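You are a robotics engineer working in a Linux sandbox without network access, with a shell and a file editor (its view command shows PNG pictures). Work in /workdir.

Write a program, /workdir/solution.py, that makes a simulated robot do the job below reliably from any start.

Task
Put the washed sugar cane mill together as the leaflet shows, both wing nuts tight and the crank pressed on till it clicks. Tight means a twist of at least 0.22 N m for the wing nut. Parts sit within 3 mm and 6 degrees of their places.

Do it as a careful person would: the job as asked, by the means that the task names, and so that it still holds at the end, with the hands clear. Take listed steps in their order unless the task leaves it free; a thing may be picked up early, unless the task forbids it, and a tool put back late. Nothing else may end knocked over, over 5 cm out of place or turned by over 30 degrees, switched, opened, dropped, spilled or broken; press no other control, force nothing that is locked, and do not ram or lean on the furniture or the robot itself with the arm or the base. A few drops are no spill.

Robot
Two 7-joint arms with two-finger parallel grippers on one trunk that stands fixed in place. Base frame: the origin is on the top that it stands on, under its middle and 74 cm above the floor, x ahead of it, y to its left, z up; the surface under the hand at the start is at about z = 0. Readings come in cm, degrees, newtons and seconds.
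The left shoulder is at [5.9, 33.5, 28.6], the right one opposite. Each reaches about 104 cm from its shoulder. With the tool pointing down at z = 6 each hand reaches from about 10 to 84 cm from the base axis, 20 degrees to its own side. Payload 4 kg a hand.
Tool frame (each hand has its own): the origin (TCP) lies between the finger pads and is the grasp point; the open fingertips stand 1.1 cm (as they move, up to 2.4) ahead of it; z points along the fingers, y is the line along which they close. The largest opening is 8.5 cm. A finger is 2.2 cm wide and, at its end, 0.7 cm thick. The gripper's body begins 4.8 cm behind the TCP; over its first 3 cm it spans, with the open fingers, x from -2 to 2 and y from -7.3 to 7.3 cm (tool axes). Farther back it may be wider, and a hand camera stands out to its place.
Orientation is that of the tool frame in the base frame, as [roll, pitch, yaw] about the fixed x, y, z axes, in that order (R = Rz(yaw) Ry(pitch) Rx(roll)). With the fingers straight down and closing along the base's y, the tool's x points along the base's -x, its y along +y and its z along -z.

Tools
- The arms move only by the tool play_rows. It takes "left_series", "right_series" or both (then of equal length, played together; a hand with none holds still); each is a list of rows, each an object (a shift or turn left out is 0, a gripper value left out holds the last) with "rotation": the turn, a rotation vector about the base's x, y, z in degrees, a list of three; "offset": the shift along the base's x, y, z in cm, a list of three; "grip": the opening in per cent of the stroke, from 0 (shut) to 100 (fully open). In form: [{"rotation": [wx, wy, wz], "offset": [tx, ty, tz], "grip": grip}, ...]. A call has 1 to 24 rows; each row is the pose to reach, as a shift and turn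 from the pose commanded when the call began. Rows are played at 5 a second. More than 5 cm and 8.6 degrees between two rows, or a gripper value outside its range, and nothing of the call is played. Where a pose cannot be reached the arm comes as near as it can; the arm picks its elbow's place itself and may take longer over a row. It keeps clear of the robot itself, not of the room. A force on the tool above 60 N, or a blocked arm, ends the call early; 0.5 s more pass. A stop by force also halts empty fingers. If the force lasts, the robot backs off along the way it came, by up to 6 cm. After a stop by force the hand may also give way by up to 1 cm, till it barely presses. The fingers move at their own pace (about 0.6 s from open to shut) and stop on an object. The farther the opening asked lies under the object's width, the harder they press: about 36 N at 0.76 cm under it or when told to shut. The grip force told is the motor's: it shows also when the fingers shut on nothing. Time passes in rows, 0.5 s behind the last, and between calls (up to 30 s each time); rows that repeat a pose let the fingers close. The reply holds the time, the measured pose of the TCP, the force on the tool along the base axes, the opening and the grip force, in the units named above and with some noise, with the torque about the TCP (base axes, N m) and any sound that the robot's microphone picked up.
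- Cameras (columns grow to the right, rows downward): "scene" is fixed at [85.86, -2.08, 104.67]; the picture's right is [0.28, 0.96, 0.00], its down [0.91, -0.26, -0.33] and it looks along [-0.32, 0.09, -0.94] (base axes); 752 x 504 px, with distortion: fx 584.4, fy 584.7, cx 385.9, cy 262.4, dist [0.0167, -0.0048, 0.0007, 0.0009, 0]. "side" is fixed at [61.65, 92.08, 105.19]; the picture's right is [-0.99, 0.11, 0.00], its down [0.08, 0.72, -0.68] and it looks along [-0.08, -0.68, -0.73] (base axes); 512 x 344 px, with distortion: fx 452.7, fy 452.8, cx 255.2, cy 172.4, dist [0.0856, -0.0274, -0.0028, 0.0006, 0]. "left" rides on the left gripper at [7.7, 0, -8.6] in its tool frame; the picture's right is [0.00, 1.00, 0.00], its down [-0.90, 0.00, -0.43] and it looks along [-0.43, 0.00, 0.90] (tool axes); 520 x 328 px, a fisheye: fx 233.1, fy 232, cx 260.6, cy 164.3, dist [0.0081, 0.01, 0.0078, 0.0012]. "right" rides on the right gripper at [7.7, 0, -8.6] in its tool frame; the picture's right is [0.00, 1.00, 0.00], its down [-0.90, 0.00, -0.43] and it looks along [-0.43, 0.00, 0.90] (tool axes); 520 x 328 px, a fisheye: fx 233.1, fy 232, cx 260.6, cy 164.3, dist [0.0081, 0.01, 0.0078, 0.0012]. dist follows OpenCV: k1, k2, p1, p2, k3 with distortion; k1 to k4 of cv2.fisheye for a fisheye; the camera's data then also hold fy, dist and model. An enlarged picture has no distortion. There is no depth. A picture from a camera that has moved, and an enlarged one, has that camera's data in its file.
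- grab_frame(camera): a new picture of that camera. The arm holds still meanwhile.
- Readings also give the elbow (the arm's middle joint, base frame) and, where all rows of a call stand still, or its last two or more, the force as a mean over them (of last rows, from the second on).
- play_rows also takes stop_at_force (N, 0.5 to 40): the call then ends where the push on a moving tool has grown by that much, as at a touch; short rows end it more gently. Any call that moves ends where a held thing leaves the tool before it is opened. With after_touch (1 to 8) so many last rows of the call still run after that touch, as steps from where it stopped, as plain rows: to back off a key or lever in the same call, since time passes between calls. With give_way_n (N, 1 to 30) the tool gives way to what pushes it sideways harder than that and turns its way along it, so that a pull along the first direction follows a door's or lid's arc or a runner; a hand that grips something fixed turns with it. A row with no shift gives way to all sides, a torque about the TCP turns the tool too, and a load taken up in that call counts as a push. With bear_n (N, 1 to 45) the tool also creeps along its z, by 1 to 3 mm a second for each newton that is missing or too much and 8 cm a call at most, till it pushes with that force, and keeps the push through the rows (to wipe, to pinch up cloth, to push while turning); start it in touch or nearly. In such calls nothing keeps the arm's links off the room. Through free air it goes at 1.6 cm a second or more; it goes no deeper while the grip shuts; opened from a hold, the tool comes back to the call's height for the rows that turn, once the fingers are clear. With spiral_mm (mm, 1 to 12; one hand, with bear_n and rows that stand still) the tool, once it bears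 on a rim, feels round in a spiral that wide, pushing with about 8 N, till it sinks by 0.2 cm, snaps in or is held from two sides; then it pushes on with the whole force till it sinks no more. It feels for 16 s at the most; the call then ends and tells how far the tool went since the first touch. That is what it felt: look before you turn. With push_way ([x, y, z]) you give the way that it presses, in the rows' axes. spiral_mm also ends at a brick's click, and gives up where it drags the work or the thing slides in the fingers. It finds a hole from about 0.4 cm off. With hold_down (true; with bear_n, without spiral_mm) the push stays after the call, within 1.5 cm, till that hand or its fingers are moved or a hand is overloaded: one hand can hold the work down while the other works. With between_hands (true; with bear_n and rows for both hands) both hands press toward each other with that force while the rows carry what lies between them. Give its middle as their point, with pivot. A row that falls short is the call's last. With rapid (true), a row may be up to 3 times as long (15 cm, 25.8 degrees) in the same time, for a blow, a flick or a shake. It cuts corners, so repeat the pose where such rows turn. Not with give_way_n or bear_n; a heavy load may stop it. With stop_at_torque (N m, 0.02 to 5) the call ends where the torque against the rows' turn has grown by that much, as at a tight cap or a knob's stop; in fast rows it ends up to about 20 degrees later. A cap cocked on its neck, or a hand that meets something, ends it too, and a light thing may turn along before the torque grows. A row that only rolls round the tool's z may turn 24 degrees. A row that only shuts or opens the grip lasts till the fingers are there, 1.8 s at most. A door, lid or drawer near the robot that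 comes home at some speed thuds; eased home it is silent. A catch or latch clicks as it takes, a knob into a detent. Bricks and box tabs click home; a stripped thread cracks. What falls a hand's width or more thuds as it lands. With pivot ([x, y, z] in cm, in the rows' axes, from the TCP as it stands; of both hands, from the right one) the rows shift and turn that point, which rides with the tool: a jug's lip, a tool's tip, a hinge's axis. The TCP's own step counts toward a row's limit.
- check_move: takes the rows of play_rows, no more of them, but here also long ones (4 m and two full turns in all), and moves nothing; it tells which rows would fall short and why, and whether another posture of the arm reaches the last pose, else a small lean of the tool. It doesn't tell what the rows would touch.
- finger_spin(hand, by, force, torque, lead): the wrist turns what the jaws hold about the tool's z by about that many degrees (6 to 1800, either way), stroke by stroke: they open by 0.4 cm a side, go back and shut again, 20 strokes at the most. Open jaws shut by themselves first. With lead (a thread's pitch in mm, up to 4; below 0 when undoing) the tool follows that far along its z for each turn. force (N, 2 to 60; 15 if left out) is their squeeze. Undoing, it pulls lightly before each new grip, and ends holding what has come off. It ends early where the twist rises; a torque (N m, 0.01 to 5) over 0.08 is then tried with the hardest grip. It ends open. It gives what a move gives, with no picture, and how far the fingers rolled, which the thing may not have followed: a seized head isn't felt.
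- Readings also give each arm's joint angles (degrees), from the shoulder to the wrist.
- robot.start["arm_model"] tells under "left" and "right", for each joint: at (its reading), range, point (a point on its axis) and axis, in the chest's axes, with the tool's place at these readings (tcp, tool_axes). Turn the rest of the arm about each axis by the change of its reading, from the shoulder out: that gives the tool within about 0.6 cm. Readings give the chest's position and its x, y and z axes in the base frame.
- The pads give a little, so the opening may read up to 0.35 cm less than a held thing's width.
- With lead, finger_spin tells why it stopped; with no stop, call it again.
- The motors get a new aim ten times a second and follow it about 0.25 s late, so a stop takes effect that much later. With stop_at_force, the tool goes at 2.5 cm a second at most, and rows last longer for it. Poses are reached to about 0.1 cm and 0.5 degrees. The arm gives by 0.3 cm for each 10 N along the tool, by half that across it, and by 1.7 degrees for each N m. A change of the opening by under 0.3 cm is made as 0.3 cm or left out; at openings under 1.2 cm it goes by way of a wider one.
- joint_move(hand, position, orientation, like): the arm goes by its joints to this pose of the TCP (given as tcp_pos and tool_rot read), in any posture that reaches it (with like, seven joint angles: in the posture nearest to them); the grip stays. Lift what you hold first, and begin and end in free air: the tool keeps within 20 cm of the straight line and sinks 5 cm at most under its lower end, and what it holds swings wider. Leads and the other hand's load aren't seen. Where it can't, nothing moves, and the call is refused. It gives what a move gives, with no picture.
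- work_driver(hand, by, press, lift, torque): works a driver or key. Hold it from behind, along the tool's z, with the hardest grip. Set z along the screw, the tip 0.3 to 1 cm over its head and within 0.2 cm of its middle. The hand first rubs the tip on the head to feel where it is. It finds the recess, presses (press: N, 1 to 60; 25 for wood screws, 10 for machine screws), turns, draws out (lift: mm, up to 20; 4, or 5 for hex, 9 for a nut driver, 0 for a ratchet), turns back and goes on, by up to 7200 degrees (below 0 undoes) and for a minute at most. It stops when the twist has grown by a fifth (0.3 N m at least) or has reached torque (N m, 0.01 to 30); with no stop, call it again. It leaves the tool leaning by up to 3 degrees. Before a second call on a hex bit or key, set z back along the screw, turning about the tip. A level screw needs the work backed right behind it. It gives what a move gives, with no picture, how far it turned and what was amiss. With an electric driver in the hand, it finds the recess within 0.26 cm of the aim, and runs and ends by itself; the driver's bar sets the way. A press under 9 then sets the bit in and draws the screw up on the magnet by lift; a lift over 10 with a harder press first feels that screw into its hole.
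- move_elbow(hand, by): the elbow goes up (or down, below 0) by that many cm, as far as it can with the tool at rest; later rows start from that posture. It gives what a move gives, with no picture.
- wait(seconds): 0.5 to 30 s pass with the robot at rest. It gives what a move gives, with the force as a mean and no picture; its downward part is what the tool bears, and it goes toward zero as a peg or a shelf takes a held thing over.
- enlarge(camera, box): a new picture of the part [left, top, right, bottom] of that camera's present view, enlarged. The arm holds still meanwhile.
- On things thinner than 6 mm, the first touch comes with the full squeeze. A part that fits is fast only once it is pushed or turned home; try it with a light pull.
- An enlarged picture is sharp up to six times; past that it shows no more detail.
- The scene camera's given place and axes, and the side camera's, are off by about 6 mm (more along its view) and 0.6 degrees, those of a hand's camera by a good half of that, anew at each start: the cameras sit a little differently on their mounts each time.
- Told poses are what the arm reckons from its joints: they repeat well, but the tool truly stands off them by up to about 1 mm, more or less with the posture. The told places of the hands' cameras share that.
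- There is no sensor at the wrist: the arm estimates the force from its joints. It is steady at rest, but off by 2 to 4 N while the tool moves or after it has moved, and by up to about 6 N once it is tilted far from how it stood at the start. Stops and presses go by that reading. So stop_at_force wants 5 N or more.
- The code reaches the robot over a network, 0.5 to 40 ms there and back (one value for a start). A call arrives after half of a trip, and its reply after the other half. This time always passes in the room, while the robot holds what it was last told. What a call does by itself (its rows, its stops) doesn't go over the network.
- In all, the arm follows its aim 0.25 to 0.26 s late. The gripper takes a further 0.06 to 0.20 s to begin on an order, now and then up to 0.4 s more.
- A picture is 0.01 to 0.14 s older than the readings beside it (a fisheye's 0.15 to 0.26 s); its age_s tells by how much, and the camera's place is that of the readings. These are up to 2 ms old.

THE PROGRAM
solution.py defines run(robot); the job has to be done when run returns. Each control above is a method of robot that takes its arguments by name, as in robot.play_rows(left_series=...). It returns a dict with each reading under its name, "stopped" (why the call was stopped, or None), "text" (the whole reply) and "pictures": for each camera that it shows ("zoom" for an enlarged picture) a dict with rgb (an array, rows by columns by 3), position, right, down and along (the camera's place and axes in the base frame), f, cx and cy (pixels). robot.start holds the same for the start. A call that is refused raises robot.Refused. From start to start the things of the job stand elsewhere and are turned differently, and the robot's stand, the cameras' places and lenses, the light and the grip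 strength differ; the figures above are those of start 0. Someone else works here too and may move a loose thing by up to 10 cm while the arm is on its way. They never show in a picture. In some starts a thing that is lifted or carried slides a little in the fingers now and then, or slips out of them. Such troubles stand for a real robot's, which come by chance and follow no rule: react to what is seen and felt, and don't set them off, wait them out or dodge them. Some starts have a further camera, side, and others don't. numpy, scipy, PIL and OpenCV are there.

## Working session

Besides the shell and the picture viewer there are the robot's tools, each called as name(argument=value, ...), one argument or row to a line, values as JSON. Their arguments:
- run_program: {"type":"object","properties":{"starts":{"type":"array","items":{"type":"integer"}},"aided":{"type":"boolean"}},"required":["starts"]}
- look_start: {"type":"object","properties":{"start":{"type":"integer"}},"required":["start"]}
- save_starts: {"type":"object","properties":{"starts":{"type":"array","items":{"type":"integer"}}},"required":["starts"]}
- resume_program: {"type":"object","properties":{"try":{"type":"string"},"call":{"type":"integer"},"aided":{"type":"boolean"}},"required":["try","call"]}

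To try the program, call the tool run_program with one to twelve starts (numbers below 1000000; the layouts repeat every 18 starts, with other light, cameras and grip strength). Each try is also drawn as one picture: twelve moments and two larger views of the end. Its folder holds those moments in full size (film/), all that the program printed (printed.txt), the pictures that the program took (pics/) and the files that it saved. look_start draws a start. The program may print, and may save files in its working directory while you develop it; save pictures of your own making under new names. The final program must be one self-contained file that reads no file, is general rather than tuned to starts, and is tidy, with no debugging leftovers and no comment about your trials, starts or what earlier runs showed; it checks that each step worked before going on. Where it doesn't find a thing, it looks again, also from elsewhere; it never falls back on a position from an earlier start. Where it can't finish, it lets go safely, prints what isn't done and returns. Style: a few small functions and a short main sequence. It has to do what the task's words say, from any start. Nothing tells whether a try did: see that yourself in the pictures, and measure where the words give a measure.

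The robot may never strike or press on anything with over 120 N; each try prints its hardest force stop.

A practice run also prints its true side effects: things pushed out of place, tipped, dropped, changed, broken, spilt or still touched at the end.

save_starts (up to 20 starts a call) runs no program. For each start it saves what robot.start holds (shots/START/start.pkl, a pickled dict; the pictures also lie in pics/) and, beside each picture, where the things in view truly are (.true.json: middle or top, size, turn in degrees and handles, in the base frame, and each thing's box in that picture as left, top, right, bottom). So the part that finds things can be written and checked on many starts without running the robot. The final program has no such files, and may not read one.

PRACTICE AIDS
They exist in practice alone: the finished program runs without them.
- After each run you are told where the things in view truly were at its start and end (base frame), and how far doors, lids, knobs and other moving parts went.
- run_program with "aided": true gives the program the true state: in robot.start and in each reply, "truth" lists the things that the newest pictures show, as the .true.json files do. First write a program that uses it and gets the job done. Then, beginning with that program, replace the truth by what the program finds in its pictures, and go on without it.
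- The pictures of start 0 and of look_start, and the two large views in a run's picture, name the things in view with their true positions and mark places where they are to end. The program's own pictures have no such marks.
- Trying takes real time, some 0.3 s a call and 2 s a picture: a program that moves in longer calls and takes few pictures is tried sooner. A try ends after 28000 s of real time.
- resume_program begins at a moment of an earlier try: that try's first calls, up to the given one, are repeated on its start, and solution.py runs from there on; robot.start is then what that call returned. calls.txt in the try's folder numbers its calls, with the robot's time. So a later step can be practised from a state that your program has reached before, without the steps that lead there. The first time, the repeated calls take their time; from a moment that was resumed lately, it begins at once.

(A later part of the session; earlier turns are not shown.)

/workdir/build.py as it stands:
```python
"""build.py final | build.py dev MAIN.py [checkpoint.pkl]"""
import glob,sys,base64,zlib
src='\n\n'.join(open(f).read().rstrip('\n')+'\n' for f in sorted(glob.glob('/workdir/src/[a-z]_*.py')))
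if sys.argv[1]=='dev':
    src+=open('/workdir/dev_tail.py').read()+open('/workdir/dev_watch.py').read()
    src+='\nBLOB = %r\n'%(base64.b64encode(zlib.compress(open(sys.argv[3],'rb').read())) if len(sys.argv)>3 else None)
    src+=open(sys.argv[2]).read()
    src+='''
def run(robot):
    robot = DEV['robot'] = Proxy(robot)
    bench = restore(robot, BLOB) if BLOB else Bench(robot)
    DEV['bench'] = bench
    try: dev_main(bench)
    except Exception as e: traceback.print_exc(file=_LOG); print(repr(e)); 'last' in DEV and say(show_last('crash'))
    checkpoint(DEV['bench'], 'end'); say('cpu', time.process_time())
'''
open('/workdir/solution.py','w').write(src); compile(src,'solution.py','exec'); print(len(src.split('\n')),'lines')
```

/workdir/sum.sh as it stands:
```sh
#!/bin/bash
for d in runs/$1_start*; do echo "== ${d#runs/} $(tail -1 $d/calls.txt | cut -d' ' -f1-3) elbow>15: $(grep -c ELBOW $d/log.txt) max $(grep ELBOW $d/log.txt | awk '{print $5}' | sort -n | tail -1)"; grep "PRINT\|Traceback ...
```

run_program(
  starts=[151,158,159,160,161,162,163,164,165,166,167],
  aided=true,
)

```text
start 151: the program ran to its end; ended at 1153 s after 724 calls; force stops 0; side effects: none; picture: runs/060_start151/film.png
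truly, at the start (base frame, cm): blue mill frame middle [51.3, -4.7, 7.6], turned 73.0 degrees; juice pan middle [51.0, -47.6, 1.7], turned -5.0 degrees; sieve plate middle [59.3, -27.2, 2.9], turned 90.0 degrees; grooved lower roller middle [48.4, 24.1, 2.8], turned -178.0 degrees; fluted drive roller middle [40.9, 25.1, 2.8], turned -177.0 degrees; brass bearing block middle [54.5, -33.7, 2.4], turned -123.0 degrees; brass bearing block middle [54.9, -21.2, 2.4], turned 27.0 degrees; blue top plate middle [44.3, -27.1, 2.0], turned 90.0 degrees; wing nut middle [60.9, 30.4, 1.6], turned 84.0 degrees; wing nut middle [59.5, 41.0, 0.8], turned -48.0 degrees; mill crank middle [60.1, 21.5, 2.1], turned -177.0 degrees; long dark parts board middle [51.9, 25.2, 0.8], turned 93.0 degrees; cane mill leaflet middle [21.5, -6.2, 13.3], turned 93.0 degrees; wide dark parts board middle [51.8, -32.7, 0.9], turned 90.0 degrees
truly, at the end (base frame, cm): blue mill frame middle [51.2, -4.7, 7.6], turned 73.0 degrees; juice pan middle [51.4, -4.8, 2.5], turned 73.0 degrees; sieve plate middle [54.8, -5.8, 3.9], turned 73.0 degrees; grooved lower roller middle [47.6, -3.7, 6.4], turned 163.0 degrees; fluted drive roller middle [48.1, -2.4, 10.6], turned -17.0 degrees; brass bearing block middle [46.1, -8.6, 8.5], turned -107.0 degrees; brass bearing block middle [49.2, 1.4, 8.5], turned 73.0 degrees; blue top plate middle [47.7, -3.6, 12.6], turned 73.0 degrees; wing nut middle [44.3, -8.1, 14.9], turned -79.0 degrees; wing nut middle [51.0, 0.8, 14.9], turned -72.0 degrees; mill crank middle [51.4, 7.4, 6.8], turned -17.0 degrees

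start 158: the program ran to its end; ended at 1209 s after 729 calls; force stops 0; side effects: none; picture: runs/060_start158/film.png
truly, at the start (base frame, cm): blue mill frame middle [45.5, 0.8, 7.6], turned 112.0 degrees; juice pan middle [41.7, -40.6, 1.8], turned -47.0 degrees; sieve plate middle [53.5, -22.0, 2.9], turned 86.0 degrees; grooved lower roller middle [45.2, 29.9, 2.8], turned -180.0 degrees; fluted drive roller middle [37.6, 31.0, 2.8], turned -179.0 degrees; brass bearing block middle [55.3, -34.0, 2.4], turned -171.0 degrees; brass bearing block middle [50.9, -17.1, 2.4], turned -155.0 degrees; blue top plate middle [35.0, -25.8, 1.6], turned -3.0 degrees; wing nut middle [52.2, 38.8, 1.9], turned 93.0 degrees; wing nut middle [53.8, 43.5, 0.8], turned 27.0 degrees; mill crank middle [56.9, 27.4, 2.1], turned -177.0 degrees; long dark parts board middle [48.6, 31.1, 0.8], turned 93.0 degrees; cane mill leaflet middle [16.5, 5.6, 13.3], turned 88.0 degrees; wide dark parts board middle [45.6, -26.9, 0.9], turned 86.0 degrees
truly, at the end (base frame, cm): blue mill frame middle [45.5, 0.7, 7.6], turned 112.0 degrees; juice pan middle [45.8, 0.8, 2.5], turned 112.0 degrees; sieve plate middle [49.0, 2.0, 3.9], turned 112.0 degrees; grooved lower roller middle [42.1, -0.8, 6.4], turned -154.0 degrees; fluted drive roller middle [41.6, 0.5, 10.6], turned 22.0 degrees; brass bearing block middle [40.1, 4.1, 8.5], turned -68.0 degrees; brass bearing block middle [44.0, -5.5, 8.5], turned -68.0 degrees; blue top plate middle [42.1, -0.7, 12.6], turned 112.0 degrees; wing nut middle [42.2, -6.2, 14.9], turned -87.0 degrees; wing nut middle [41.8, 4.9, 14.9], turned -76.0 degrees; mill crank middle [37.9, 10.3, 6.8], turned 22.0 degrees

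start 159: the program ran to its end; ended at 1323 s after 799 calls; force stops 0; side effects: none; picture: runs/060_start159/film.png
truly, at the start (base frame, cm): blue mill frame middle [49.2, -3.5, 7.6], turned 152.0 degrees; juice pan middle [73.5, -35.5, 1.8], turned 167.0 degrees; sieve plate middle [67.2, -13.4, 2.9], turned 135.0 degrees; grooved lower roller middle [25.3, 16.5, 2.8], turned -139.0 degrees; fluted drive roller middle [18.8, 12.5, 2.8], turned -138.0 degrees; brass bearing block middle [67.0, -18.2, 2.4], turned 29.0 degrees; brass bearing block middle [62.7, -12.8, 2.4], turned -156.0 degrees; blue top plate middle [56.6, -24.0, 2.0], turned 135.0 degrees; wing nut middle [27.0, 30.8, 1.6], turned 46.0 degrees; wing nut middle [20.1, 39.8, 0.8], turned 58.0 degrees; mill crank middle [36.0, 21.8, 2.1], turned -138.0 degrees; cane mill leaflet middle [30.2, -28.8, 13.3], turned 130.0 degrees; wide dark parts board middle [65.8, -22.6, 0.9], turned 135.0 degrees; long dark parts board middle [27.2, 19.5, 0.8], turned 132.0 degrees
truly, at the end (base frame, cm): blue mill frame middle [49.2, -3.5, 7.6], turned 152.0 degrees; juice pan middle [49.3, -3.3, 2.5], turned 152.0 degrees; sieve plate middle [50.9, -0.2, 3.9], turned 152.0 degrees; grooved lower roller middle [47.5, -6.9, 6.4], turned -118.0 degrees; fluted drive roller middle [46.3, -6.2, 10.6], turned 62.0 degrees; brass bearing block middle [42.8, -4.4, 8.5], turned 152.0 degrees; brass bearing block middle [52.1, -9.3, 8.5], turned -28.0 degrees; blue top plate middle [47.5, -6.8, 12.6], turned 152.0 degrees; wing nut middle [43.8, -2.7, 14.9], turned -87.0 degrees; wing nut middle [51.2, -10.9, 14.9], turned -88.0 degrees; mill crank middle [37.3, -1.0, 6.8], turned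 62.0 degrees

start 160: the program ran to its end; ended at 1204 s after 748 calls; force stops 0; side effects: none; picture: runs/060_start160/film.png
truly, at the start (base frame, cm): blue mill frame middle [51.9, 2.8, 7.6], turned 109.0 degrees; juice pan middle [58.8, -33.5, 1.9], turned -130.0 degrees; sieve plate middle [59.8, -17.5, 2.9], turned 95.0 degrees; grooved lower roller middle [47.2, 37.4, 2.8], turned 170.0 degrees; fluted drive roller middle [39.9, 39.6, 2.8], turned 172.0 degrees; brass bearing block middle [56.8, -20.3, 2.4], turned 26.0 degrees; brass bearing block middle [51.3, -13.2, 2.4], turned -11.0 degrees; blue top plate middle [44.9, -18.7, 2.0], turned 95.0 degrees; wing nut middle [54.3, 44.2, 1.5], turned -157.0 degrees; wing nut middle [54.2, 49.0, 1.6], turned 125.0 degrees; mill crank middle [58.4, 33.0, 2.1], turned 174.0 degrees; long dark parts board middle [50.8, 38.0, 0.8], turned 84.0 degrees; wide dark parts board middle [52.8, -23.6, 0.9], turned 95.0 degrees; cane mill leaflet middle [19.9, 2.1, 13.3], turned 80.0 degrees
truly, at the end (base frame, cm): blue mill frame middle [51.9, 2.8, 7.6], turned 109.0 degrees; juice pan middle [52.2, 2.8, 2.5], turned 109.0 degrees; sieve plate middle [55.4, 4.0, 3.9], turned 109.0 degrees; grooved lower roller middle [48.4, 1.6, 6.4], turned -161.0 degrees; fluted drive roller middle [48.0, 2.8, 10.6], turned 19.0 degrees; brass bearing block middle [50.1, -3.3, 8.5], turned 109.0 degrees; brass bearing block middle [46.7, 6.5, 8.5], turned 109.0 degrees; blue top plate middle [48.3, 1.5, 12.6], turned 109.0 degrees; wing nut middle [48.5, 7.1, 14.9], turned 111.0 degrees; wing nut middle [48.3, -4.0, 14.9], turned -90.0 degrees; mill crank middle [44.9, 12.7, 6.8], turned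 19.0 degrees

start 161: the program ran to its end; ended at 1570 s after 944 calls; force stops 0; side effects: none; picture: runs/060_start161/film.png
truly, at the start (base frame, cm): blue mill frame middle [49.1, -1.3, 7.6], turned 126.0 degrees; juice pan middle [77.4, -31.1, 1.8], turned 146.0 degrees; sieve plate middle [67.2, -13.4, 2.9], turned 135.0 degrees; grooved lower roller middle [26.0, 15.6, 2.8], turned -127.0 degrees; fluted drive roller middle [20.5, 10.4, 2.8], turned -126.0 degrees; brass bearing block middle [68.7, -27.4, 2.4], turned -155.0 degrees; brass bearing block middle [52.0, -13.2, 0.9], turned 175.0 degrees; blue top plate middle [55.2, -25.7, 1.6], turned -103.0 degrees; wing nut middle [24.9, 25.4, 1.6], turned 86.0 degrees; wing nut middle [30.5, 31.5, 1.6], turned 7.0 degrees; mill crank middle [35.4, 23.1, 2.1], turned -126.0 degrees; cane mill leaflet middle [27.6, -27.9, 13.3], turned 143.0 degrees; wide dark parts board middle [65.8, -22.6, 0.9], turned 135.0 degrees; long dark parts board middle [27.3, 19.0, 0.8], turned 144.0 degrees
truly, at the end (base frame, cm): blue mill frame middle [49.1, -1.3, 7.6], turned 126.0 degrees; juice pan middle [49.3, -1.1, 2.5], turned 126.0 degrees; sieve plate middle [52.1, 0.9, 3.9], turned 126.0 degrees; grooved lower roller middle [46.1, -3.5, 6.4], turned -144.0 degrees; fluted drive roller middle [45.3, -2.4, 10.6], turned 36.0 degrees; brass bearing block middle [43.0, 0.7, 8.5], turned -54.0 degrees; brass bearing block middle [49.1, -7.7, 8.5], turned -54.0 degrees; blue top plate middle [46.0, -3.4, 12.6], turned -54.0 degrees; wing nut middle [47.6, -8.8, 14.9], turned 172.0 degrees; wing nut middle [44.5, 1.8, 14.9], turned 11.0 degrees; mill crank middle [39.5, 6.2, 6.8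], turned 35.0 degrees

start 162: the program ran to its end; ended at 1265 s after 762 calls; force stops 0; side effects: none; picture: runs/060_start162/film.png
truly, at the start (base frame, cm): blue mill frame middle [46.1, -0.7, 7.6], turned 117.0 degrees; juice pan middle [74.0, -26.2, 1.9], turned -133.0 degrees; sieve plate middle [67.2, -13.4, 2.9], turned 135.0 degrees; grooved lower roller middle [24.7, 13.7, 2.8], turned -132.0 degrees; fluted drive roller middle [18.7, 9.0, 2.8], turned -131.0 degrees; brass bearing block middle [74.7, -16.9, 2.4], turned 35.0 degrees; brass bearing block middle [56.5, -15.2, 2.4], turned 155.0 degrees; blue top plate middle [54.3, -25.0, 1.6], turned 46.0 degrees; wing nut middle [25.3, 28.7, 1.6], turned 44.0 degrees; wing nut middle [30.7, 30.6, 1.6], turned 38.0 degrees; mill crank middle [34.7, 20.3, 2.1], turned -131.0 degrees; cane mill leaflet middle [22.2, -19.2, 13.3], turned 131.0 degrees; long dark parts board middle [26.2, 17.0, 0.8], turned 139.0 degrees; wide dark parts board middle [65.8, -22.6, 0.9], turned 135.0 degrees
truly, at the end (base frame, cm): blue mill frame middle [46.1, -0.7, 7.6], turned 117.0 degrees; juice pan middle [46.3, -0.6, 2.5], turned 117.0 degrees; sieve plate middle [49.4, 1.0, 3.9], turned -63.0 degrees; grooved lower roller middle [42.7, -2.5, 6.4], turned -152.0 degrees; fluted drive roller middle [42.2, -1.2, 10.6], turned 27.0 degrees; brass bearing block middle [40.4, 2.3, 8.5], turned 117.0 degrees; brass bearing block middle [45.1, -7.0, 8.5], turned 117.0 degrees; blue top plate middle [42.7, -2.3, 12.6], turned 117.0 degrees; wing nut middle [43.3, -7.9, 14.9], turned -177.0 degrees; wing nut middle [42.1, 3.1, 14.9], turned 8.0 degrees; mill crank middle [37.9,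 8.3, 6.8], turned 26.0 degrees

start 163: the program ran to its end; ended at 1536 s after 948 calls; force stops 0; side effects: none; picture: runs/060_start163/film.png
truly, at the start (base frame, cm): blue mill frame middle [50.2, -3.2, 7.6], turned 69.0 degrees; juice pan middle [53.5, -44.1, 1.9], turned 177.0 degrees; sieve plate middle [58.4, -28.7, 2.9], turned 92.0 degrees; grooved lower roller middle [49.2, 26.4, 2.8], turned 171.0 degrees; fluted drive roller middle [41.8, 28.4, 2.8], turned 172.0 degrees; brass bearing block middle [61.2, -37.2, 2.4], turned 15.0 degrees; brass bearing block middle [54.4, -16.6, 1.6], turned 83.0 degrees; blue top plate middle [43.4, -29.1, 2.0], turned 92.0 degrees; wing nut middle [57.4, 34.2, 1.9], turned 85.0 degrees; wing nut middle [63.7, 39.0, 0.7], turned -145.0 degrees; mill crank middle [60.4, 22.2, 2.1], turned 175.0 degrees; long dark parts board middle [52.7, 27.1, 0.8], turned 85.0 degrees; cane mill leaflet middle [20.6, 4.1, 13.3], turned 87.0 degrees; wide dark parts board middle [51.1, -34.4, 0.9], turned 92.0 degrees
truly, at the end (base frame, cm): blue mill frame middle [50.1, -3.3, 7.6], turned 69.0 degrees; juice pan middle [50.3, -3.5, 2.5], turned 70.0 degrees; sieve plate middle [53.6, -4.7, 3.9], turned 69.0 degrees; grooved lower roller middle [46.6, -1.9, 6.4], turned 159.0 degrees; fluted drive roller middle [47.1, -0.7, 10.6], turned -21.0 degrees; brass bearing block middle [48.5, 2.9, 8.5], turned 69.0 degrees; brass bearing block middle [44.8, -6.8, 8.5], turned 69.0 degrees; blue top plate middle [46.6, -2.0, 12.6], turned -111.0 degrees; wing nut middle [50.2, 2.2, 14.9], turned -81.0 degrees; wing nut middle [43.0, -6.2, 14.9], turned 75.0 degrees; mill crank middle [51.1, 8.9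, 6.8], turned -21.0 degrees

start 164: the program ran to its end; ended at 1388 s after 828 calls; force stops 0; side effects: none; picture: runs/060_start164/film.png
truly, at the start (base frame, cm): blue mill frame middle [46.6, -2.5, 7.6], turned 128.0 degrees; juice pan middle [73.1, -34.9, 1.8], turned -59.0 degrees; sieve plate middle [67.2, -13.4, 2.9], turned 135.0 degrees; grooved lower roller middle [24.7, 17.3, 2.8], turned -135.0 degrees; fluted drive roller middle [18.5, 12.9, 2.8], turned -134.0 degrees; brass bearing block middle [71.3, -21.6, 2.4], turned 9.0 degrees; brass bearing block middle [56.8, -9.1, 1.6], turned -159.0 degrees; blue top plate middle [59.2, -28.5, 2.0], turned 91.0 degrees; wing nut middle [25.7, 29.9, 1.6], turned -60.0 degrees; wing nut middle [23.7, 37.7, 0.8], turned 111.0 degrees; mill crank middle [35.1, 23.3, 2.1], turned -134.0 degrees; cane mill leaflet middle [23.2, -23.1, 13.3], turned 129.0 degrees; long dark parts board middle [26.4, 20.5, 0.8], turned 136.0 degrees
truly, at the end (base frame, cm): blue mill frame middle [46.6, -2.6, 7.6], turned 128.0 degrees; juice pan middle [46.9, -2.4, 2.5], turned 129.0 degrees; sieve plate middle [49.6, -0.2, 3.9], turned 129.0 degrees; grooved lower roller middle [43.8, -5.0, 6.4], turned 37.0 degrees; fluted drive roller middle [42.9, -3.8, 10.6], turned 38.0 degrees; brass bearing block middle [40.5, -0.8, 8.5], turned -52.0 degrees; brass bearing block middle [47.0, -9.0, 8.5], turned 128.0 degrees; blue top plate middle [43.7, -4.8, 12.6], turned -52.0 degrees; wing nut middle [42.0, 0.4, 14.9], turned -80.0 degrees; wing nut middle [45.4, -10.1, 14.9], turned -95.0 degrees; mill crank middle [36.6, 4.4, 6.8], turned 38.0 degrees

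start 165: the program ran to its end; ended at 1156 s after 693 calls; force stops 0; side effects: none; picture: runs/060_start165/film.png
truly, at the start (base frame, cm): blue mill frame middle [46.4, -4.6, 7.6], turned 164.0 degrees; juice pan middle [78.6, -33.8, 1.6], turned -177.0 degrees; sieve plate middle [67.8, -12.4, 2.9], turned 135.0 degrees; grooved lower roller middle [23.2, 15.4, 2.8], turned -124.0 degrees; fluted drive roller middle [18.2, 9.6, 2.8], turned -122.0 degrees; brass bearing block middle [71.7, -17.7, 2.4], turned 87.0 degrees; brass bearing block middle [64.4, -14.1, 2.4], turned 83.0 degrees; blue top plate middle [54.7, -26.0, 1.6], turned -148.0 degrees; wing nut middle [23.4, 27.1, 1.6], turned -125.0 degrees; wing nut middle [23.3, 32.2, 1.9], turned 149.0 degrees; mill crank middle [31.9, 23.7, 2.1], turned -121.0 degrees; cane mill leaflet middle [29.9, -30.0, 13.3], turned 131.0 degrees; long dark parts board middle [24.2, 18.9, 0.8], turned 149.0 degrees; wide dark parts board middle [66.4, -21.6, 0.9], turned 135.0 degrees
truly, at the end (base frame, cm): blue mill frame middle [46.4, -4.6, 7.6], turned 164.0 degrees; juice pan middle [46.5, -4.4, 2.5], turned 164.0 degrees; sieve plate middle [47.4, -1.0, 3.9], turned 165.0 degrees; grooved lower roller middle [45.4, -8.3, 6.4], turned 74.0 degrees; fluted drive roller middle [44.2, -7.9, 10.6], turned 74.0 degrees; brass bearing block middle [50.4, -9.7, 8.5], turned 165.0 degrees; brass bearing block middle [40.4, -6.9, 8.5], turned 164.0 degrees; blue top plate middle [45.4, -8.3, 12.6], turned 164.0 degrees; wing nut middle [49.9, -11.5, 14.9], turned -85.0 degrees; wing nut middle [40.9, -5.0, 14.9], turned 104.0 degrees; mill crank middle [34.1, -5.3, 6.8], turned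 -105.0 degrees; cane mill leaflet middle [29.9, -30.0, 13.3], turned 131.0 degrees

start 166: the program ran to its end; ended at 1211 s after 753 calls; force stops 0; side effects: none; picture: runs/060_start166/film.png
truly, at the start (base frame, cm): blue mill frame middle [52.2, -6.7, 7.6], turned 102.0 degrees; juice pan middle [50.5, -40.3, 1.9], turned 90.0 degrees; sieve plate middle [58.0, -27.0, 2.9], turned 90.0 degrees; grooved lower roller middle [47.5, 25.5, 2.8], turned 179.0 degrees; fluted drive roller middle [40.0, 26.9, 2.8], turned -180.0 degrees; brass bearing block middle [54.3, -46.8, 1.6], turned 79.0 degrees; brass bearing block middle [52.3, -24.7, 2.4], turned 112.0 degrees; blue top plate middle [38.8, -28.2, 1.6], turned 137.0 degrees; wing nut middle [55.3, 31.5, 1.6], turned -87.0 degrees; wing nut middle [56.9, 41.3, 0.8], turned 154.0 degrees; mill crank middle [59.1, 22.3, 2.1], turned 180.0 degrees; cane mill leaflet middle [19.2, -6.0, 13.3], turned 91.0 degrees; long dark parts board middle [51.0, 26.5, 0.8], turned 90.0 degrees; wide dark parts board middle [50.5, -32.5, 0.9], turned 90.0 degrees
truly, at the end (base frame, cm): blue mill frame middle [52.2, -6.7, 7.6], turned 103.0 degrees; juice pan middle [52.5, -6.7, 2.5], turned 103.0 degrees; sieve plate middle [55.9, -5.9, 3.9], turned 103.0 degrees; grooved lower roller middle [48.6, -7.6, 6.4], turned 12.0 degrees; fluted drive roller middle [48.3, -6.2, 10.6], turned 13.0 degrees; brass bearing block middle [47.5, -2.4, 8.5], turned 102.0 degrees; brass bearing block middle [49.7, -12.6, 8.5], turned 102.0 degrees; blue top plate middle [48.6, -7.4, 12.6], turned -78.0 degrees; wing nut middle [47.8, -13.0, 14.9], turned -82.0 degrees; wing nut middle [49.3,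 -2.0, 14.9], turned 104.0 degrees; mill crank middle [46.4, 4.0, 6.8], turned 12.0 degrees

start 167: the program ran to its end; ended at 1393 s after 862 calls; force stops 0; side effects: none; picture: runs/060_start167/film.png
truly, at the start (base frame, cm): blue mill frame middle [49.2, 6.8, 7.6], turned 99.0 degrees; juice pan middle [50.5, -30.3, 1.9], turned 90.0 degrees; sieve plate middle [58.0, -17.0, 2.9], turned 90.0 degrees; grooved lower roller middle [50.3, 33.4, 2.8], turned -178.0 degrees; fluted drive roller middle [42.7, 34.4, 2.8], turned -177.0 degrees; brass bearing block middle [51.3, -39.9, 1.6], turned 97.0 degrees; brass bearing block middle [53.8, -7.3, 1.6], turned -30.0 degrees; blue top plate middle [46.5, -16.3, 2.0], turned 179.0 degrees; wing nut middle [58.5, 38.0, 1.6], turned -99.0 degrees; wing nut middle [55.2, 50.2, 0.8], turned -94.0 degrees; mill crank middle [62.0, 30.7, 2.1], turned -177.0 degrees; cane mill leaflet middle [19.5, -1.0, 13.3], turned 79.0 degrees; long dark parts board middle [53.7, 34.5, 0.8], turned 93.0 degrees; wide dark parts board middle [50.5, -22.5, 0.9], turned 90.0 degrees
truly, at the end (base frame, cm): blue mill frame middle [49.2, 6.7, 7.6], turned 100.0 degrees; juice pan middle [49.4, 6.7, 2.5], turned 100.0 degrees; sieve plate middle [52.9, 7.3, 3.9], turned 100.0 degrees; grooved lower roller middle [45.5, 6.0, 6.4], turned -170.0 degrees; fluted drive roller middle [45.3, 7.3, 10.6], turned 10.0 degrees; brass bearing block middle [46.4, 0.9, 8.5], turned 100.0 degrees; brass bearing block middle [44.6, 11.2, 8.5], turned -80.0 degrees; blue top plate middle [45.4, 6.1, 12.6], turned -80.0 degrees; wing nut middle [44.5, 0.6, 14.9], turned -89.0 degrees; wing nut middle [46.5, 11.5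, 14.9], turned 108.0 degrees; mill crank middle [43.9, 17.6, 6.8], turned 9.0 degrees
```

```bash
cd /workdir && ./sum.sh 060 200 14 | head -220
```

```text
== 060_start151 724 1152.8 s elbow>15: 0 max 
[154] on mill sieve True True err [0.05,-0.06,0.02] yaw 72.6/73.0 tilt 0.0/0 (call 154)
[291] NOT SITTING drive roller
[299] on mill drive roller True True err [0.03,-0.01,-0.04] yaw 72.8/-17.0 tilt 0.0/90 (call 299)
[346] fit_part: the wing nut is not between the fingers
[719] The mill is put together: both wing nuts are tight and the crank has clicked on.
== 060_start158 729 1209.1 s elbow>15: 1 max 15.6
[90] fit_part: no hand has a grip for the juice pan
[100] fit_part: no hand has a grip for the juice pan
[182] on mill sieve True True err [-0.04,0.12,-0.02] yaw 111.5/112.0 tilt 0.0/0 (call 182)
[723] The mill is put together: both wing nuts are tight and the crank has clicked on.
== 060_start159 799 1322.9 s elbow>15: 1 max 17.8
[151] on mill sieve True True err [-0.04,0.06,0.01] yaw 152.1/152.0 tilt 0.0/0 (call 151)
[212] fit_part: the bearing block has left the fingers
[557] fit_part: the wing nut has left the fingers
[794] The mill is put together: both wing nuts are tight and the crank has clicked on.
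== 060_start160 748 1204.0 s elbow>15: 2 max 18.1
[162] on mill sieve True True err [0.06,0.03,-0.01] yaw 108.7/109.0 tilt 0.0/0 (call 162)
[743] The mill is put together: both wing nuts are tight and the crank has clicked on.
== 060_start161 944 1570.0 s elbow>15: 1 max 16.8
[85] fit_part: no hand has a grip for the juice pan
[97]     play_rows the right upper arm leant on something,up to 42 N
[98]     play_rows the right upper arm leant on something,up to 42 N
[99]     play_rows right hand out of reach,approached as far as the arm can: row 1 (row 1: joint 4 at its end (1 is at the shoulder); short by 1.9 cm and 1.0 degrees) the right upper arm leant on some
[99] fit_part: something is in the way
[100]     play_rows the right upper arm leant on something,up to 46 N
[101]     play_rows the right upper arm leant on something,up to 43 N
[110] fit_part: no hand has a grip for the juice pan
[169] fit_part: the sieve has left the fingers
[186] fit_part: the sieve has left the fingers
[211] handed over at [68.0,-10.0,22.0] 0.27 [3.0,0.7,-0.1]
[235] on mill sieve True True err [0.09,0.05,-0.01] yaw 125.9/126.0 tilt 0.0/0 (call 235)
[489] fit_part: the wing nut has left the fingers
[714] fit_part: the wing nut has left the fingers
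== 060_start162 762 1265.4 s elbow>15: 0 max 
[170] on mill sieve True True err [0.09,-0.02,0.01] yaw 116.6/-63.0 tilt 0.0/0 (call 170)
[256] fit_part: the bearing block has left the fingers
[387] fit_part: the wing nut has left the fingers
[756] The mill is put together: both wing nuts are tight and the crank has clicked on.
== 060_start163 948 1536.4 s elbow>15: 0 max 
[255] on mill sieve True True err [0.02,-0.01,0.01] yaw 69.0/69.0 tilt 0.0/0 (call 255)
[399] NOT SITTING drive roller
[407] on mill drive roller True True err [-0.05,-0.1,-0.01] yaw 68.9/-21.0 tilt 0.0/90 (call 407)
[425] fit_part: the top plate has left the fingers
[455] fit_part: the top plate is not between the fingers
[478] handed over at [48.0,-20.0,22.0] 5.6 [-0.8,0.0,-0.4]
[518] NOT SITTING top plate
[526] on mill top plate True True err [-0.02,-0.0,-0.03] yaw 68.9/-111.0 tilt 0.0/0 (call 514)
[700] fit_part: the wing nut has left the fingers
[943] The mill is put together: both wing nuts are tight and the crank has clicked on.
== 060_start164 828 1388.3 s elbow>15: 2 max 16.0
[111] fit_part: no hand has a grip for the juice pan
[200] on mill sieve True True err [-0.07,-0.01,0.01] yaw 128.2/128.0 tilt 0.0/0 (call 200)
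[344] NOT SITTING drive roller
[351] on mill drive roller True True err [-0.05,0.05,-0.02] yaw 128.2/-141.0 tilt 0.0/90 (call 351)
[408] fit_part: the wing nut has left the fingers
[822] The mill is put together: both wing nuts are tight and the crank has clicked on.
== 060_start165 693 1155.5 s elbow>15: 0 max 
[153] on mill sieve True True err [0.02,-0.07,-0.0] yaw 163.9/164.0 tilt 0.0/0 (call 153)
[283] NOT SITTING drive roller
[290] on mill drive roller True True err [-0.05,-0.06,-0.02] yaw 164.3/-106.0 tilt 0.0/90 (call 290)
[688] The mill is put together: both wing nuts are tight and the crank has clicked on.
== 060_start166 753 1210.6 s elbow>15: 1 max 15.5
[167] on mill sieve True True err [0.04,0.02,0.0] yaw 102.4/103.0 tilt 0.0/0 (call 167)
[748] The mill is put together: both wing nuts are tight and the crank has clicked on.
== 060_start167 862 1392.9 s elbow>15: 3 max 15.7
[167] on mill sieve True True err [-0.03,-0.08,0.01] yaw 99.5/99.0 tilt 0.0/0 (call 167)
[289] fit_part: the drive roller has moved
[428] fit_part: the wing nut has left the fingers
[740] fit_part: the crank has left the fingers
[857] The mill is put together: both wing nuts are tight and the crank has clicked on.
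```

```bash
cd /workdir && python3 build.py final && grep -n '.\{121,\}' src/*.py; python3 -c "import solution" && wc -l solution.py && cp solution.py old/solution_061.py && cp -r src old/src_061
```

```text
1959 lines
1958 solution.py
```

```bash
cd /workdir && ./lg.sh 060_start161 330 | awk -F'[][ ]' '$2>=60 && $2<=125'; ls -d */060_start161 2>/dev/null; cat lg.sh; cat sum.sh
```

```text
[61 114s] calibrated left [-0.06,0.05,0.07,0.1,-0.1,0.1] err [0.07,0.02,0.15] yaw 125.9/126.0 tilt 0.0/0 (call 61)
[61 114s]    shares [0.83,0.78,0.87,0.88]
[61 124s] sighting long board 1 (2.24,0.68) err [0.59,0.28,0.0] yaw -36.2/144.0 tilt 0.0/0 (call 61)
[61 124s] merit long board 2.24
[66 132s]    survey ['long board'] moved [-0.53,-0.25,-0.02,-0.0,-0.0,0.3] share 0.83 fig 3 err [0.06,0.03,-0.02] yaw -35.9/144.0 tilt 0.0/0 (call 66)
[66 136s] sighting wide board 1 (2.07,0.57) err [0.23,0.36,-0.0] yaw 134.8/135.0 tilt 0.0/0 (call 62)
[66 136s] merit wide board 2.07
[73 146s]    survey ['wide board'] moved [-0.26,-0.44,-0.01,0.0,0.0,0.2] share 0.67 fig 4 err [-0.03,-0.08,-0.01] yaw 135.0/135.0 tilt 0.0/0 (call 73)
[73 151s] sighting top plate 1 (2.37,0.72) err [0.17,0.77,0.37] yaw 76.5/-103.0 tilt 2.3/4 (call 73)
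[73 151s] merit top plate 2.37
[73 159s] sighting crank 1 (3.09,0.89) err [0.29,0.05,0.0] yaw 143.6/-126.0 tilt 89.7/90 (call 73)
[73 159s] merit crank 3.09
[73 168s] sighting bearing block 1 (3.01,0.86) err [0.17,0.24,-0.0] yaw -35.0/175.0 tilt 90.0/90 (call 73)
[73 168s] merit bearing block 3.01
[73 177s] sighting bearing block 1 (2.84,0.78) err [-0.06,0.28,0.0] yaw -155.4/-155.0 tilt 0.1/0 (call 73)
[73 177s] merit bearing block 2.84
[73 190s] sighting juice pan 1 (2.28,0.72) err [-0.12,-0.07,-0.73] yaw 145.4/146.0 tilt 4.2/7 (call 73)
[73 190s] merit juice pan 2.28
[73 198s] sighting drive roller 1 (2.4,0.67) err [0.45,0.21,-0.01] yaw 142.8/-126.0 tilt 14.7/90 (call 73)
[73 198s] merit drive roller 2.4
[73 203s] sighting lower roller 1 (1.96,0.53) err [0.36,0.1,-0.04] yaw 143.7/-127.0 tilt 0.3/90 (call 73)
[73 203s] merit lower roller 1.96
[73 226s] sighting wing nut 1 (2.98,0.87) err [0.36,0.04,-0.04] yaw 7.1/7.0 tilt 89.6/90 (call 73)
[73 226s] merit wing nut 2.98
[73 266s] sighting wing nut 1 (2.76,0.77) err [0.39,0.08,-0.04] yaw 83.0/86.0 tilt 89.9/90 (call 73)
[73 266s] merit wing nut 2.76
[73 273s] sighting sieve 1 (2.4,0.76) err [-0.07,0.1,-0.0] yaw 134.7/135.0 tilt 0.0/0 (call 73)
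[73 273s] merit sieve 2.4
[73 273s] CHECKPOINT survey
[78 291s] sighting juice pan 1 (2.47,0.6) err [-0.02,-0.15,-0.41] yaw 146.0/146.0 tilt 2.3/7 (call 78)
[81 295s]     move_elbow right hand out of reach,approached as far as the arm can: row 1
[85 344s] sighting juice pan 2 (2.71,0.84) err [0.07,-0.06,-0.01] yaw 145.5/146.0 tilt 177.4/7 (call 85)
[85 348s] PRINT fit_part: no hand has a grip for the juice pan
[90 358s] sighting juice pan 1 (2.57,0.69) err [0.1,-0.03,-0.43] yaw 145.0/146.0 tilt 0.4/7 (call 90)
[90 359s] plan juice pan right grip 5 final True pick [10.0,73.0,29.0,-9.0,69.0,47.0] put [43.0,56.0,66.0,-14.0,60.0,104.0] [49.37,-1.13,1.4]
[95 364s]    <genexpr> ['juice pan'] moved [-0.09,-0.03,0.3,2.9,3.2,0.5] share 0.65 fig 8 err [0.01,-0.06,-0.13] yaw 145.5/146.0 tilt 4.1/7 (call 95)
[95 365s]    <genexpr> ['juice pan'] moved [-0.09,-0.03,0.3,2.9,3.2,0.5] share 0.65 fig 9 err [0.01,-0.06,-0.13] yaw 145.5/146.0 tilt 4.1/7 (call 95)
[95 365s]    grasp ['juice pan'] moved [-0.03,0.02,0.08,1.9,2.4,0.0] share 0.8 fig 10 err [-0.02,-0.04,-0.06] yaw 145.6/146.0 tilt 7.2/7 (call 95)
[97 368s]     play_rows the right upper arm leant on something,up to 42 N
[98 368s]     play_rows the right upper arm leant on something,up to 42 N
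[99 369s]     play_rows right hand out of reach,approached as far as the arm can: row 1 (row 1: joint 4 at its end (1 is at the shoulder); short by 1.9 cm and 1.0 degrees) the right upper arm leant on something,up to 42 N
[99 369s] PRINT fit_part: something is in the way
[100 370s]     play_rows the right upper arm leant on something,up to 46 N
[101 371s]     play_rows the right upper arm leant on something,up to 43 N
[104 378s] sighting juice pan 1 (2.58,0.66) err [0.08,-0.04,-0.44] yaw 145.5/146.0 tilt 1.5/7 (call 104)
[110 420s] sighting juice pan 2 (2.67,0.85) err [0.07,-0.08,0.02] yaw 145.6/146.0 tilt 177.3/7 (call 110)
[110 423s] PRINT fit_part: no hand has a grip for the juice pan
[115 436s] sighting juice pan 1 (2.59,0.71) err [0.08,-0.06,-0.42] yaw 145.4/146.0 tilt 1.2/7 (call 115)
[115 438s] plan juice pan right grip 9 final True pick [13.0,65.0,52.0,-23.0,48.0,62.0] put [49.0,60.0,63.0,-27.0,66.0,116.0] [49.37,-1.13,1.4]
[120 443s]    <genexpr> ['juice pan'] moved [-0.09,0.02,0.35,2.3,3.2,0.1] share 0.71 fig 13 err [-0.01,-0.04,-0.07] yaw 145.5/146.0 tilt 4.7/7 (call 120)
[120 445s]    <genexpr> ['juice pan'] moved [-0.09,0.02,0.35,2.3,3.2,0.1] share 0.71 fig 14 err [-0.01,-0.04,-0.07] yaw 145.5/146.0 tilt 4.7/7 (call 120)
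[120 445s]    grasp ['juice pan'] moved [-0.0,0.0,0.05,1.5,1.9,0.1] share 0.87 fig 15 err [-0.01,-0.03,-0.02] yaw 145.6/146.0 tilt 7.1/7 (call 120)
[123 447s]    shut to 0.27 [-0.3,0.1,2.8]
[125 449s]    held juice pan moved [0.1,-0.1,0.2] [-0.0,-0.1,0.0] fig 16 toolerr [0.09,0.06,-0.06] bias 0.13 err [0.07,-0.07,0.09] yaw 145.7/146.0 tilt 7.2/7 (call 122)
runs/060_start161
#!/bin/bash
grep -v "final \[\|^ *[~^]*$" runs/$1*/log.txt | sed 's/, /,/g' | cut -c1-${2:-220}
#!/bin/bash
for d in runs/$1_start*; do echo "== ${d#runs/} $(tail -1 $d/calls.txt | cut -d' ' -f1-3) elbow>15: $(grep -c ELBOW $d/log.txt) max $(grep ELBOW $d/log.txt | awk '{print $5}' | sort -n | tail -1)"; grep "PRINT\|Traceback\|Error\|REFUSED\|leant" $d/log.txt | sed 's/, /,/g; s/PRINT //; s/ [0-9]*s\]/]/' | cut -c1-${2:-110} | head -${3:-14}; done
```

```bash
cd /workdir && cat src/d_arm.py
```

```text
# ---------------------------------------------------------------- one arm and its camera

LOWEST = np.array([-150, -35, 22, -150, 14, -163])
HIGHEST = np.array([150, 100, 140, 150, 112, 163])
EMPTY = 0.12


class Trouble(Exception):
    """Something didn't go as it should."""


class Missing(Trouble):
    """A search of the whole table has found nothing."""


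class Arm:
    """An arm with its elbow up. A posture is its six angles other than the upper arm's twist."""

    def __init__(self, robot, side, readings):
        self.robot, self.side, self.readings = robot, side, readings
        self.outward = 1 if side == 'left' else -1
        model = robot.start['arm_model'][side]
        joints = np.array([*model['point'], model['tcp']]) + robot.start['chest position']
        links = np.diff(joints[1::2], axis=0)
        self.shoulder = np.r_[joints[0, :2], joints[1, 2]]
        self.lengths = np.linalg.norm(links, axis=1)
        twists = np.sign((np.array(model['axis'])[::2] * [Z, *links]).sum(1))
        self.signs = np.array([twists[0], 1, 1, twists[2], 1, twists[3]])
        self.lens = {**robot.start['pictures'][side]}
        self.camera = inv(self.pose) @ axes(self.lens['position'], self.lens['down'], self.lens['along'])
        self.mount = np.eye(4)
        self.held = self.grip = self.in_hand = self.bias = self.taken_from = None
        self.heard = ''

    def reading(self, name):
        return np.array(self.readings[f'{self.side}_{name}'], float)

    @property
    def pose(self):
        pose = shift(*self.reading('tcp_pos'))
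        pose[:3, :3] = Rotation.from_euler('xyz', self.reading('tool_rot'), degrees=True).as_matrix()
        return pose

    @property
    def width(self):
        return float(self.reading('gripper_width'))

    def posture(self, pose):
        """The posture that puts the tool at this pose."""
        upper, fore, hand = self.lengths
        reach = pose[:3, 3] - hand * pose[:3, 2] - self.shoulder
        bend = np.arccos(np.clip((reach @ reach - upper ** 2 - fore ** 2) / (2 * upper * fore), -1, 1))
        lift = np.arctan2(np.hypot(*reach[:2]), reach[2]) - np.arctan2(fore * np.sin(bend), upper + fore * np.cos(bend))
        swing = np.arctan2(reach[1], reach[0])
        wrist = Rotation.from_euler('ZY', [swing, lift + bend]).as_matrix().T @ pose[:3, :3]
        return np.degrees([swing, lift, bend, np.arctan2(wrist[1, 2], wrist[0, 2]),
                           np.arccos(np.clip(wrist[2, 2], -1, 1)), np.arctan2(-wrist[2, 1], wrist[2, 0])])

    def links(self, posture):
        """The poses of the upper arm, the forearm and the tool."""
        swing, lift, bend, twist, tilt, roll = posture
        upper = shift(*self.shoulder) @ turn(Z * swing) @ turn(Y * lift)
        fore = upper @ shift(z=self.lengths[0]) @ turn(Y * bend)
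        wrist = fore @ shift(z=self.lengths[1]) @ turn(Z * twist) @ turn(Y * tilt) @ turn(Z * (roll + 180))
        return upper, fore, wrist @ shift(z=self.lengths[2])

    def body(self, pose, width):
        """The two limbs, the hand and what it holds, as a list of (shape, pose)."""
        upper, fore, _ = self.links(self.posture(pose))
        held = [(self.held.shape, pose @ self.in_hand)] if self.held else []
        return [(UPPER_ARM, upper), (FOREARM, fore), *gripper(pose, width), *held]

    def sweep(self, start, goal, step, angle):
        """The tool's poses, at most step and angle apart, while the joints go evenly from start to goal."""
        first, last, count = self.posture(start), self.posture(goal), 1
        while True:
            poses = [self.links(posture)[2] for posture in np.linspace(first, last, count + 1)]
            excess = (np.array([gap(a, b) for a, b in zip(poses, poses[1:])]) / (step, angle)).max()
            if excess <= 1:
                return poses[1:]
            count = int(count * excess) + 1

    def slack(self, pose):
        """By how many degrees the joints stay inside their ranges at this pose."""
        posture = self.posture(pose)
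        return min((posture - LOWEST).min(), (HIGHEST - posture).min())

    def hold(self, thing, grip, in_hand):
        """Notes that the fingers have shut on the thing, which has this pose in the tool's axes."""
        self.held, self.grip, self.in_hand, self.bias = thing, grip, in_hand, np.eye(4)
        self.taken_from = thing.pose = self.pose @ in_hand

    def call(self, control, **arguments):
        """Uses a control of the robot, and notices if the held thing is gone."""
        reply = getattr(self.robot, control)(**arguments)
        self.readings.update(reply)
        self.heard += str(reply.get('heard') or '')
        if self.held and self.width < self.grip.shut + EMPTY:
            lost, self.held = self.held, None
            if lost.seat is None:
                lost.pose = grounded(lost.shape, self.pose @ self.in_hand)
            raise Trouble(f'the {lost.kind.name} has left the fingers')
        return reply

    def play(self, poses, width=None, **options):
        """Takes the tool through the poses, one a row. Returns why it was stopped, or None."""
        grip = {} if width is None else {'grip': float(np.clip(width / 0.085, 0, 100))}
        while len(poses):
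            start, rows = self.pose, []
            for pose in poses[:24]:
                rotation = rotvec_of(pose @ inv(start))
                if rows and np.linalg.norm(rotation) > 165:
                    break
                rows.append({'offset': (pose - start)[:3, 3].tolist(), 'rotation': rotation.tolist(), **grip})
            stopped = self.call('play_rows', **{f'{self.side}_series': rows}, **options)['stopped']
            if stopped:
                return stopped
            poses = poses[len(rows):]
        return None

    def slide(self, goal, step=3.0, **options):
        """Takes the tool straight to the goal."""
        return self.play(between(self.pose, goal, step, 6.0), **options)

    def set_width(self, width):
        self.play([self.pose], width)

    def raise_elbow(self):
        """Puts the elbow back up if it has wandered aside."""
        if np.linalg.norm(self.reading('elbow') - self.links(self.posture(self.pose))[1][:3, 3]) > 7:
            self.call('move_elbow', hand=self.side, by=40)

    def follow(self, poses, rapid=False):
        """Takes the tool through free air, in stretches: the elbow wanders as the wrist turns."""
        wrist = np.array([self.posture(pose)[[3, 5]] for pose in (self.pose, *poses)])
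        strain = np.cumsum(np.maximum(np.abs(np.diff(wrist, axis=0)).max(1), 3)) // 66
        for stretch in np.split(np.array(poses), np.flatnonzero(np.diff(strain)) + 1):
            self.raise_elbow()
            if self.play(stretch, rapid=rapid) or gap(self.pose, stretch[-1])[0] > 1.5:
                raise Trouble(f'the {self.side} arm was stopped on its way')

    def look(self, points=None):
        """An enlarged picture, from the hand's camera, of the place that the points span, or of all it sees."""
        self.call('wait', seconds=0.5)
        lens, size = self.lens, np.array(self.lens['rgb'].shape[1::-1])
        matrix = np.array([[lens['f'], 0, lens['cx']], [0, lens['fy'], lens['cy']], [0, 0, 1]])
        local = CUBE * 9 if points is None else apply(inv(self.pose @ self.camera), points)
        slopes = np.clip(local[:, :2] / np.maximum(local[:, 2:], 0.5), (-1.2, -0.8), (1.2, 0.8))
        pixels = cv2.fisheye.distortPoints(slopes[None], matrix, np.array(lens['dist']))[0].clip(0, size)
        half = np.clip(np.ptp(pixels, axis=0).max() / 2 + 5, size[0] / 12, size[1] / 2 - 2)
        middle = np.clip((pixels.min(0) + pixels.max(0)) / 2, half, size - half)
        zoom = self.robot.enlarge(camera=self.side, box=[*map(float, middle - half), *map(float, middle + half)])
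        told = dict(zip(('right', 'down', 'along', 'position'), (self.pose @ self.camera)[:3].T))
        return Picture({**zoom['pictures']['zoom'], **told}, self.mount, gripper(self.pose, self.width)[:1])

    def swing_to(self, goal):
        """Goes to the goal by the joints, with the elbow straight up."""
        like = np.insert(self.posture(goal) * self.signs, 2, 0.0)
        angles = Rotation.from_matrix(goal[:3, :3]).as_euler('xyz', degrees=True)
        self.call('joint_move', hand=self.side, position=goal[:3, 3].tolist(), orientation=angles.tolist(),
                  like=like.tolist())
```

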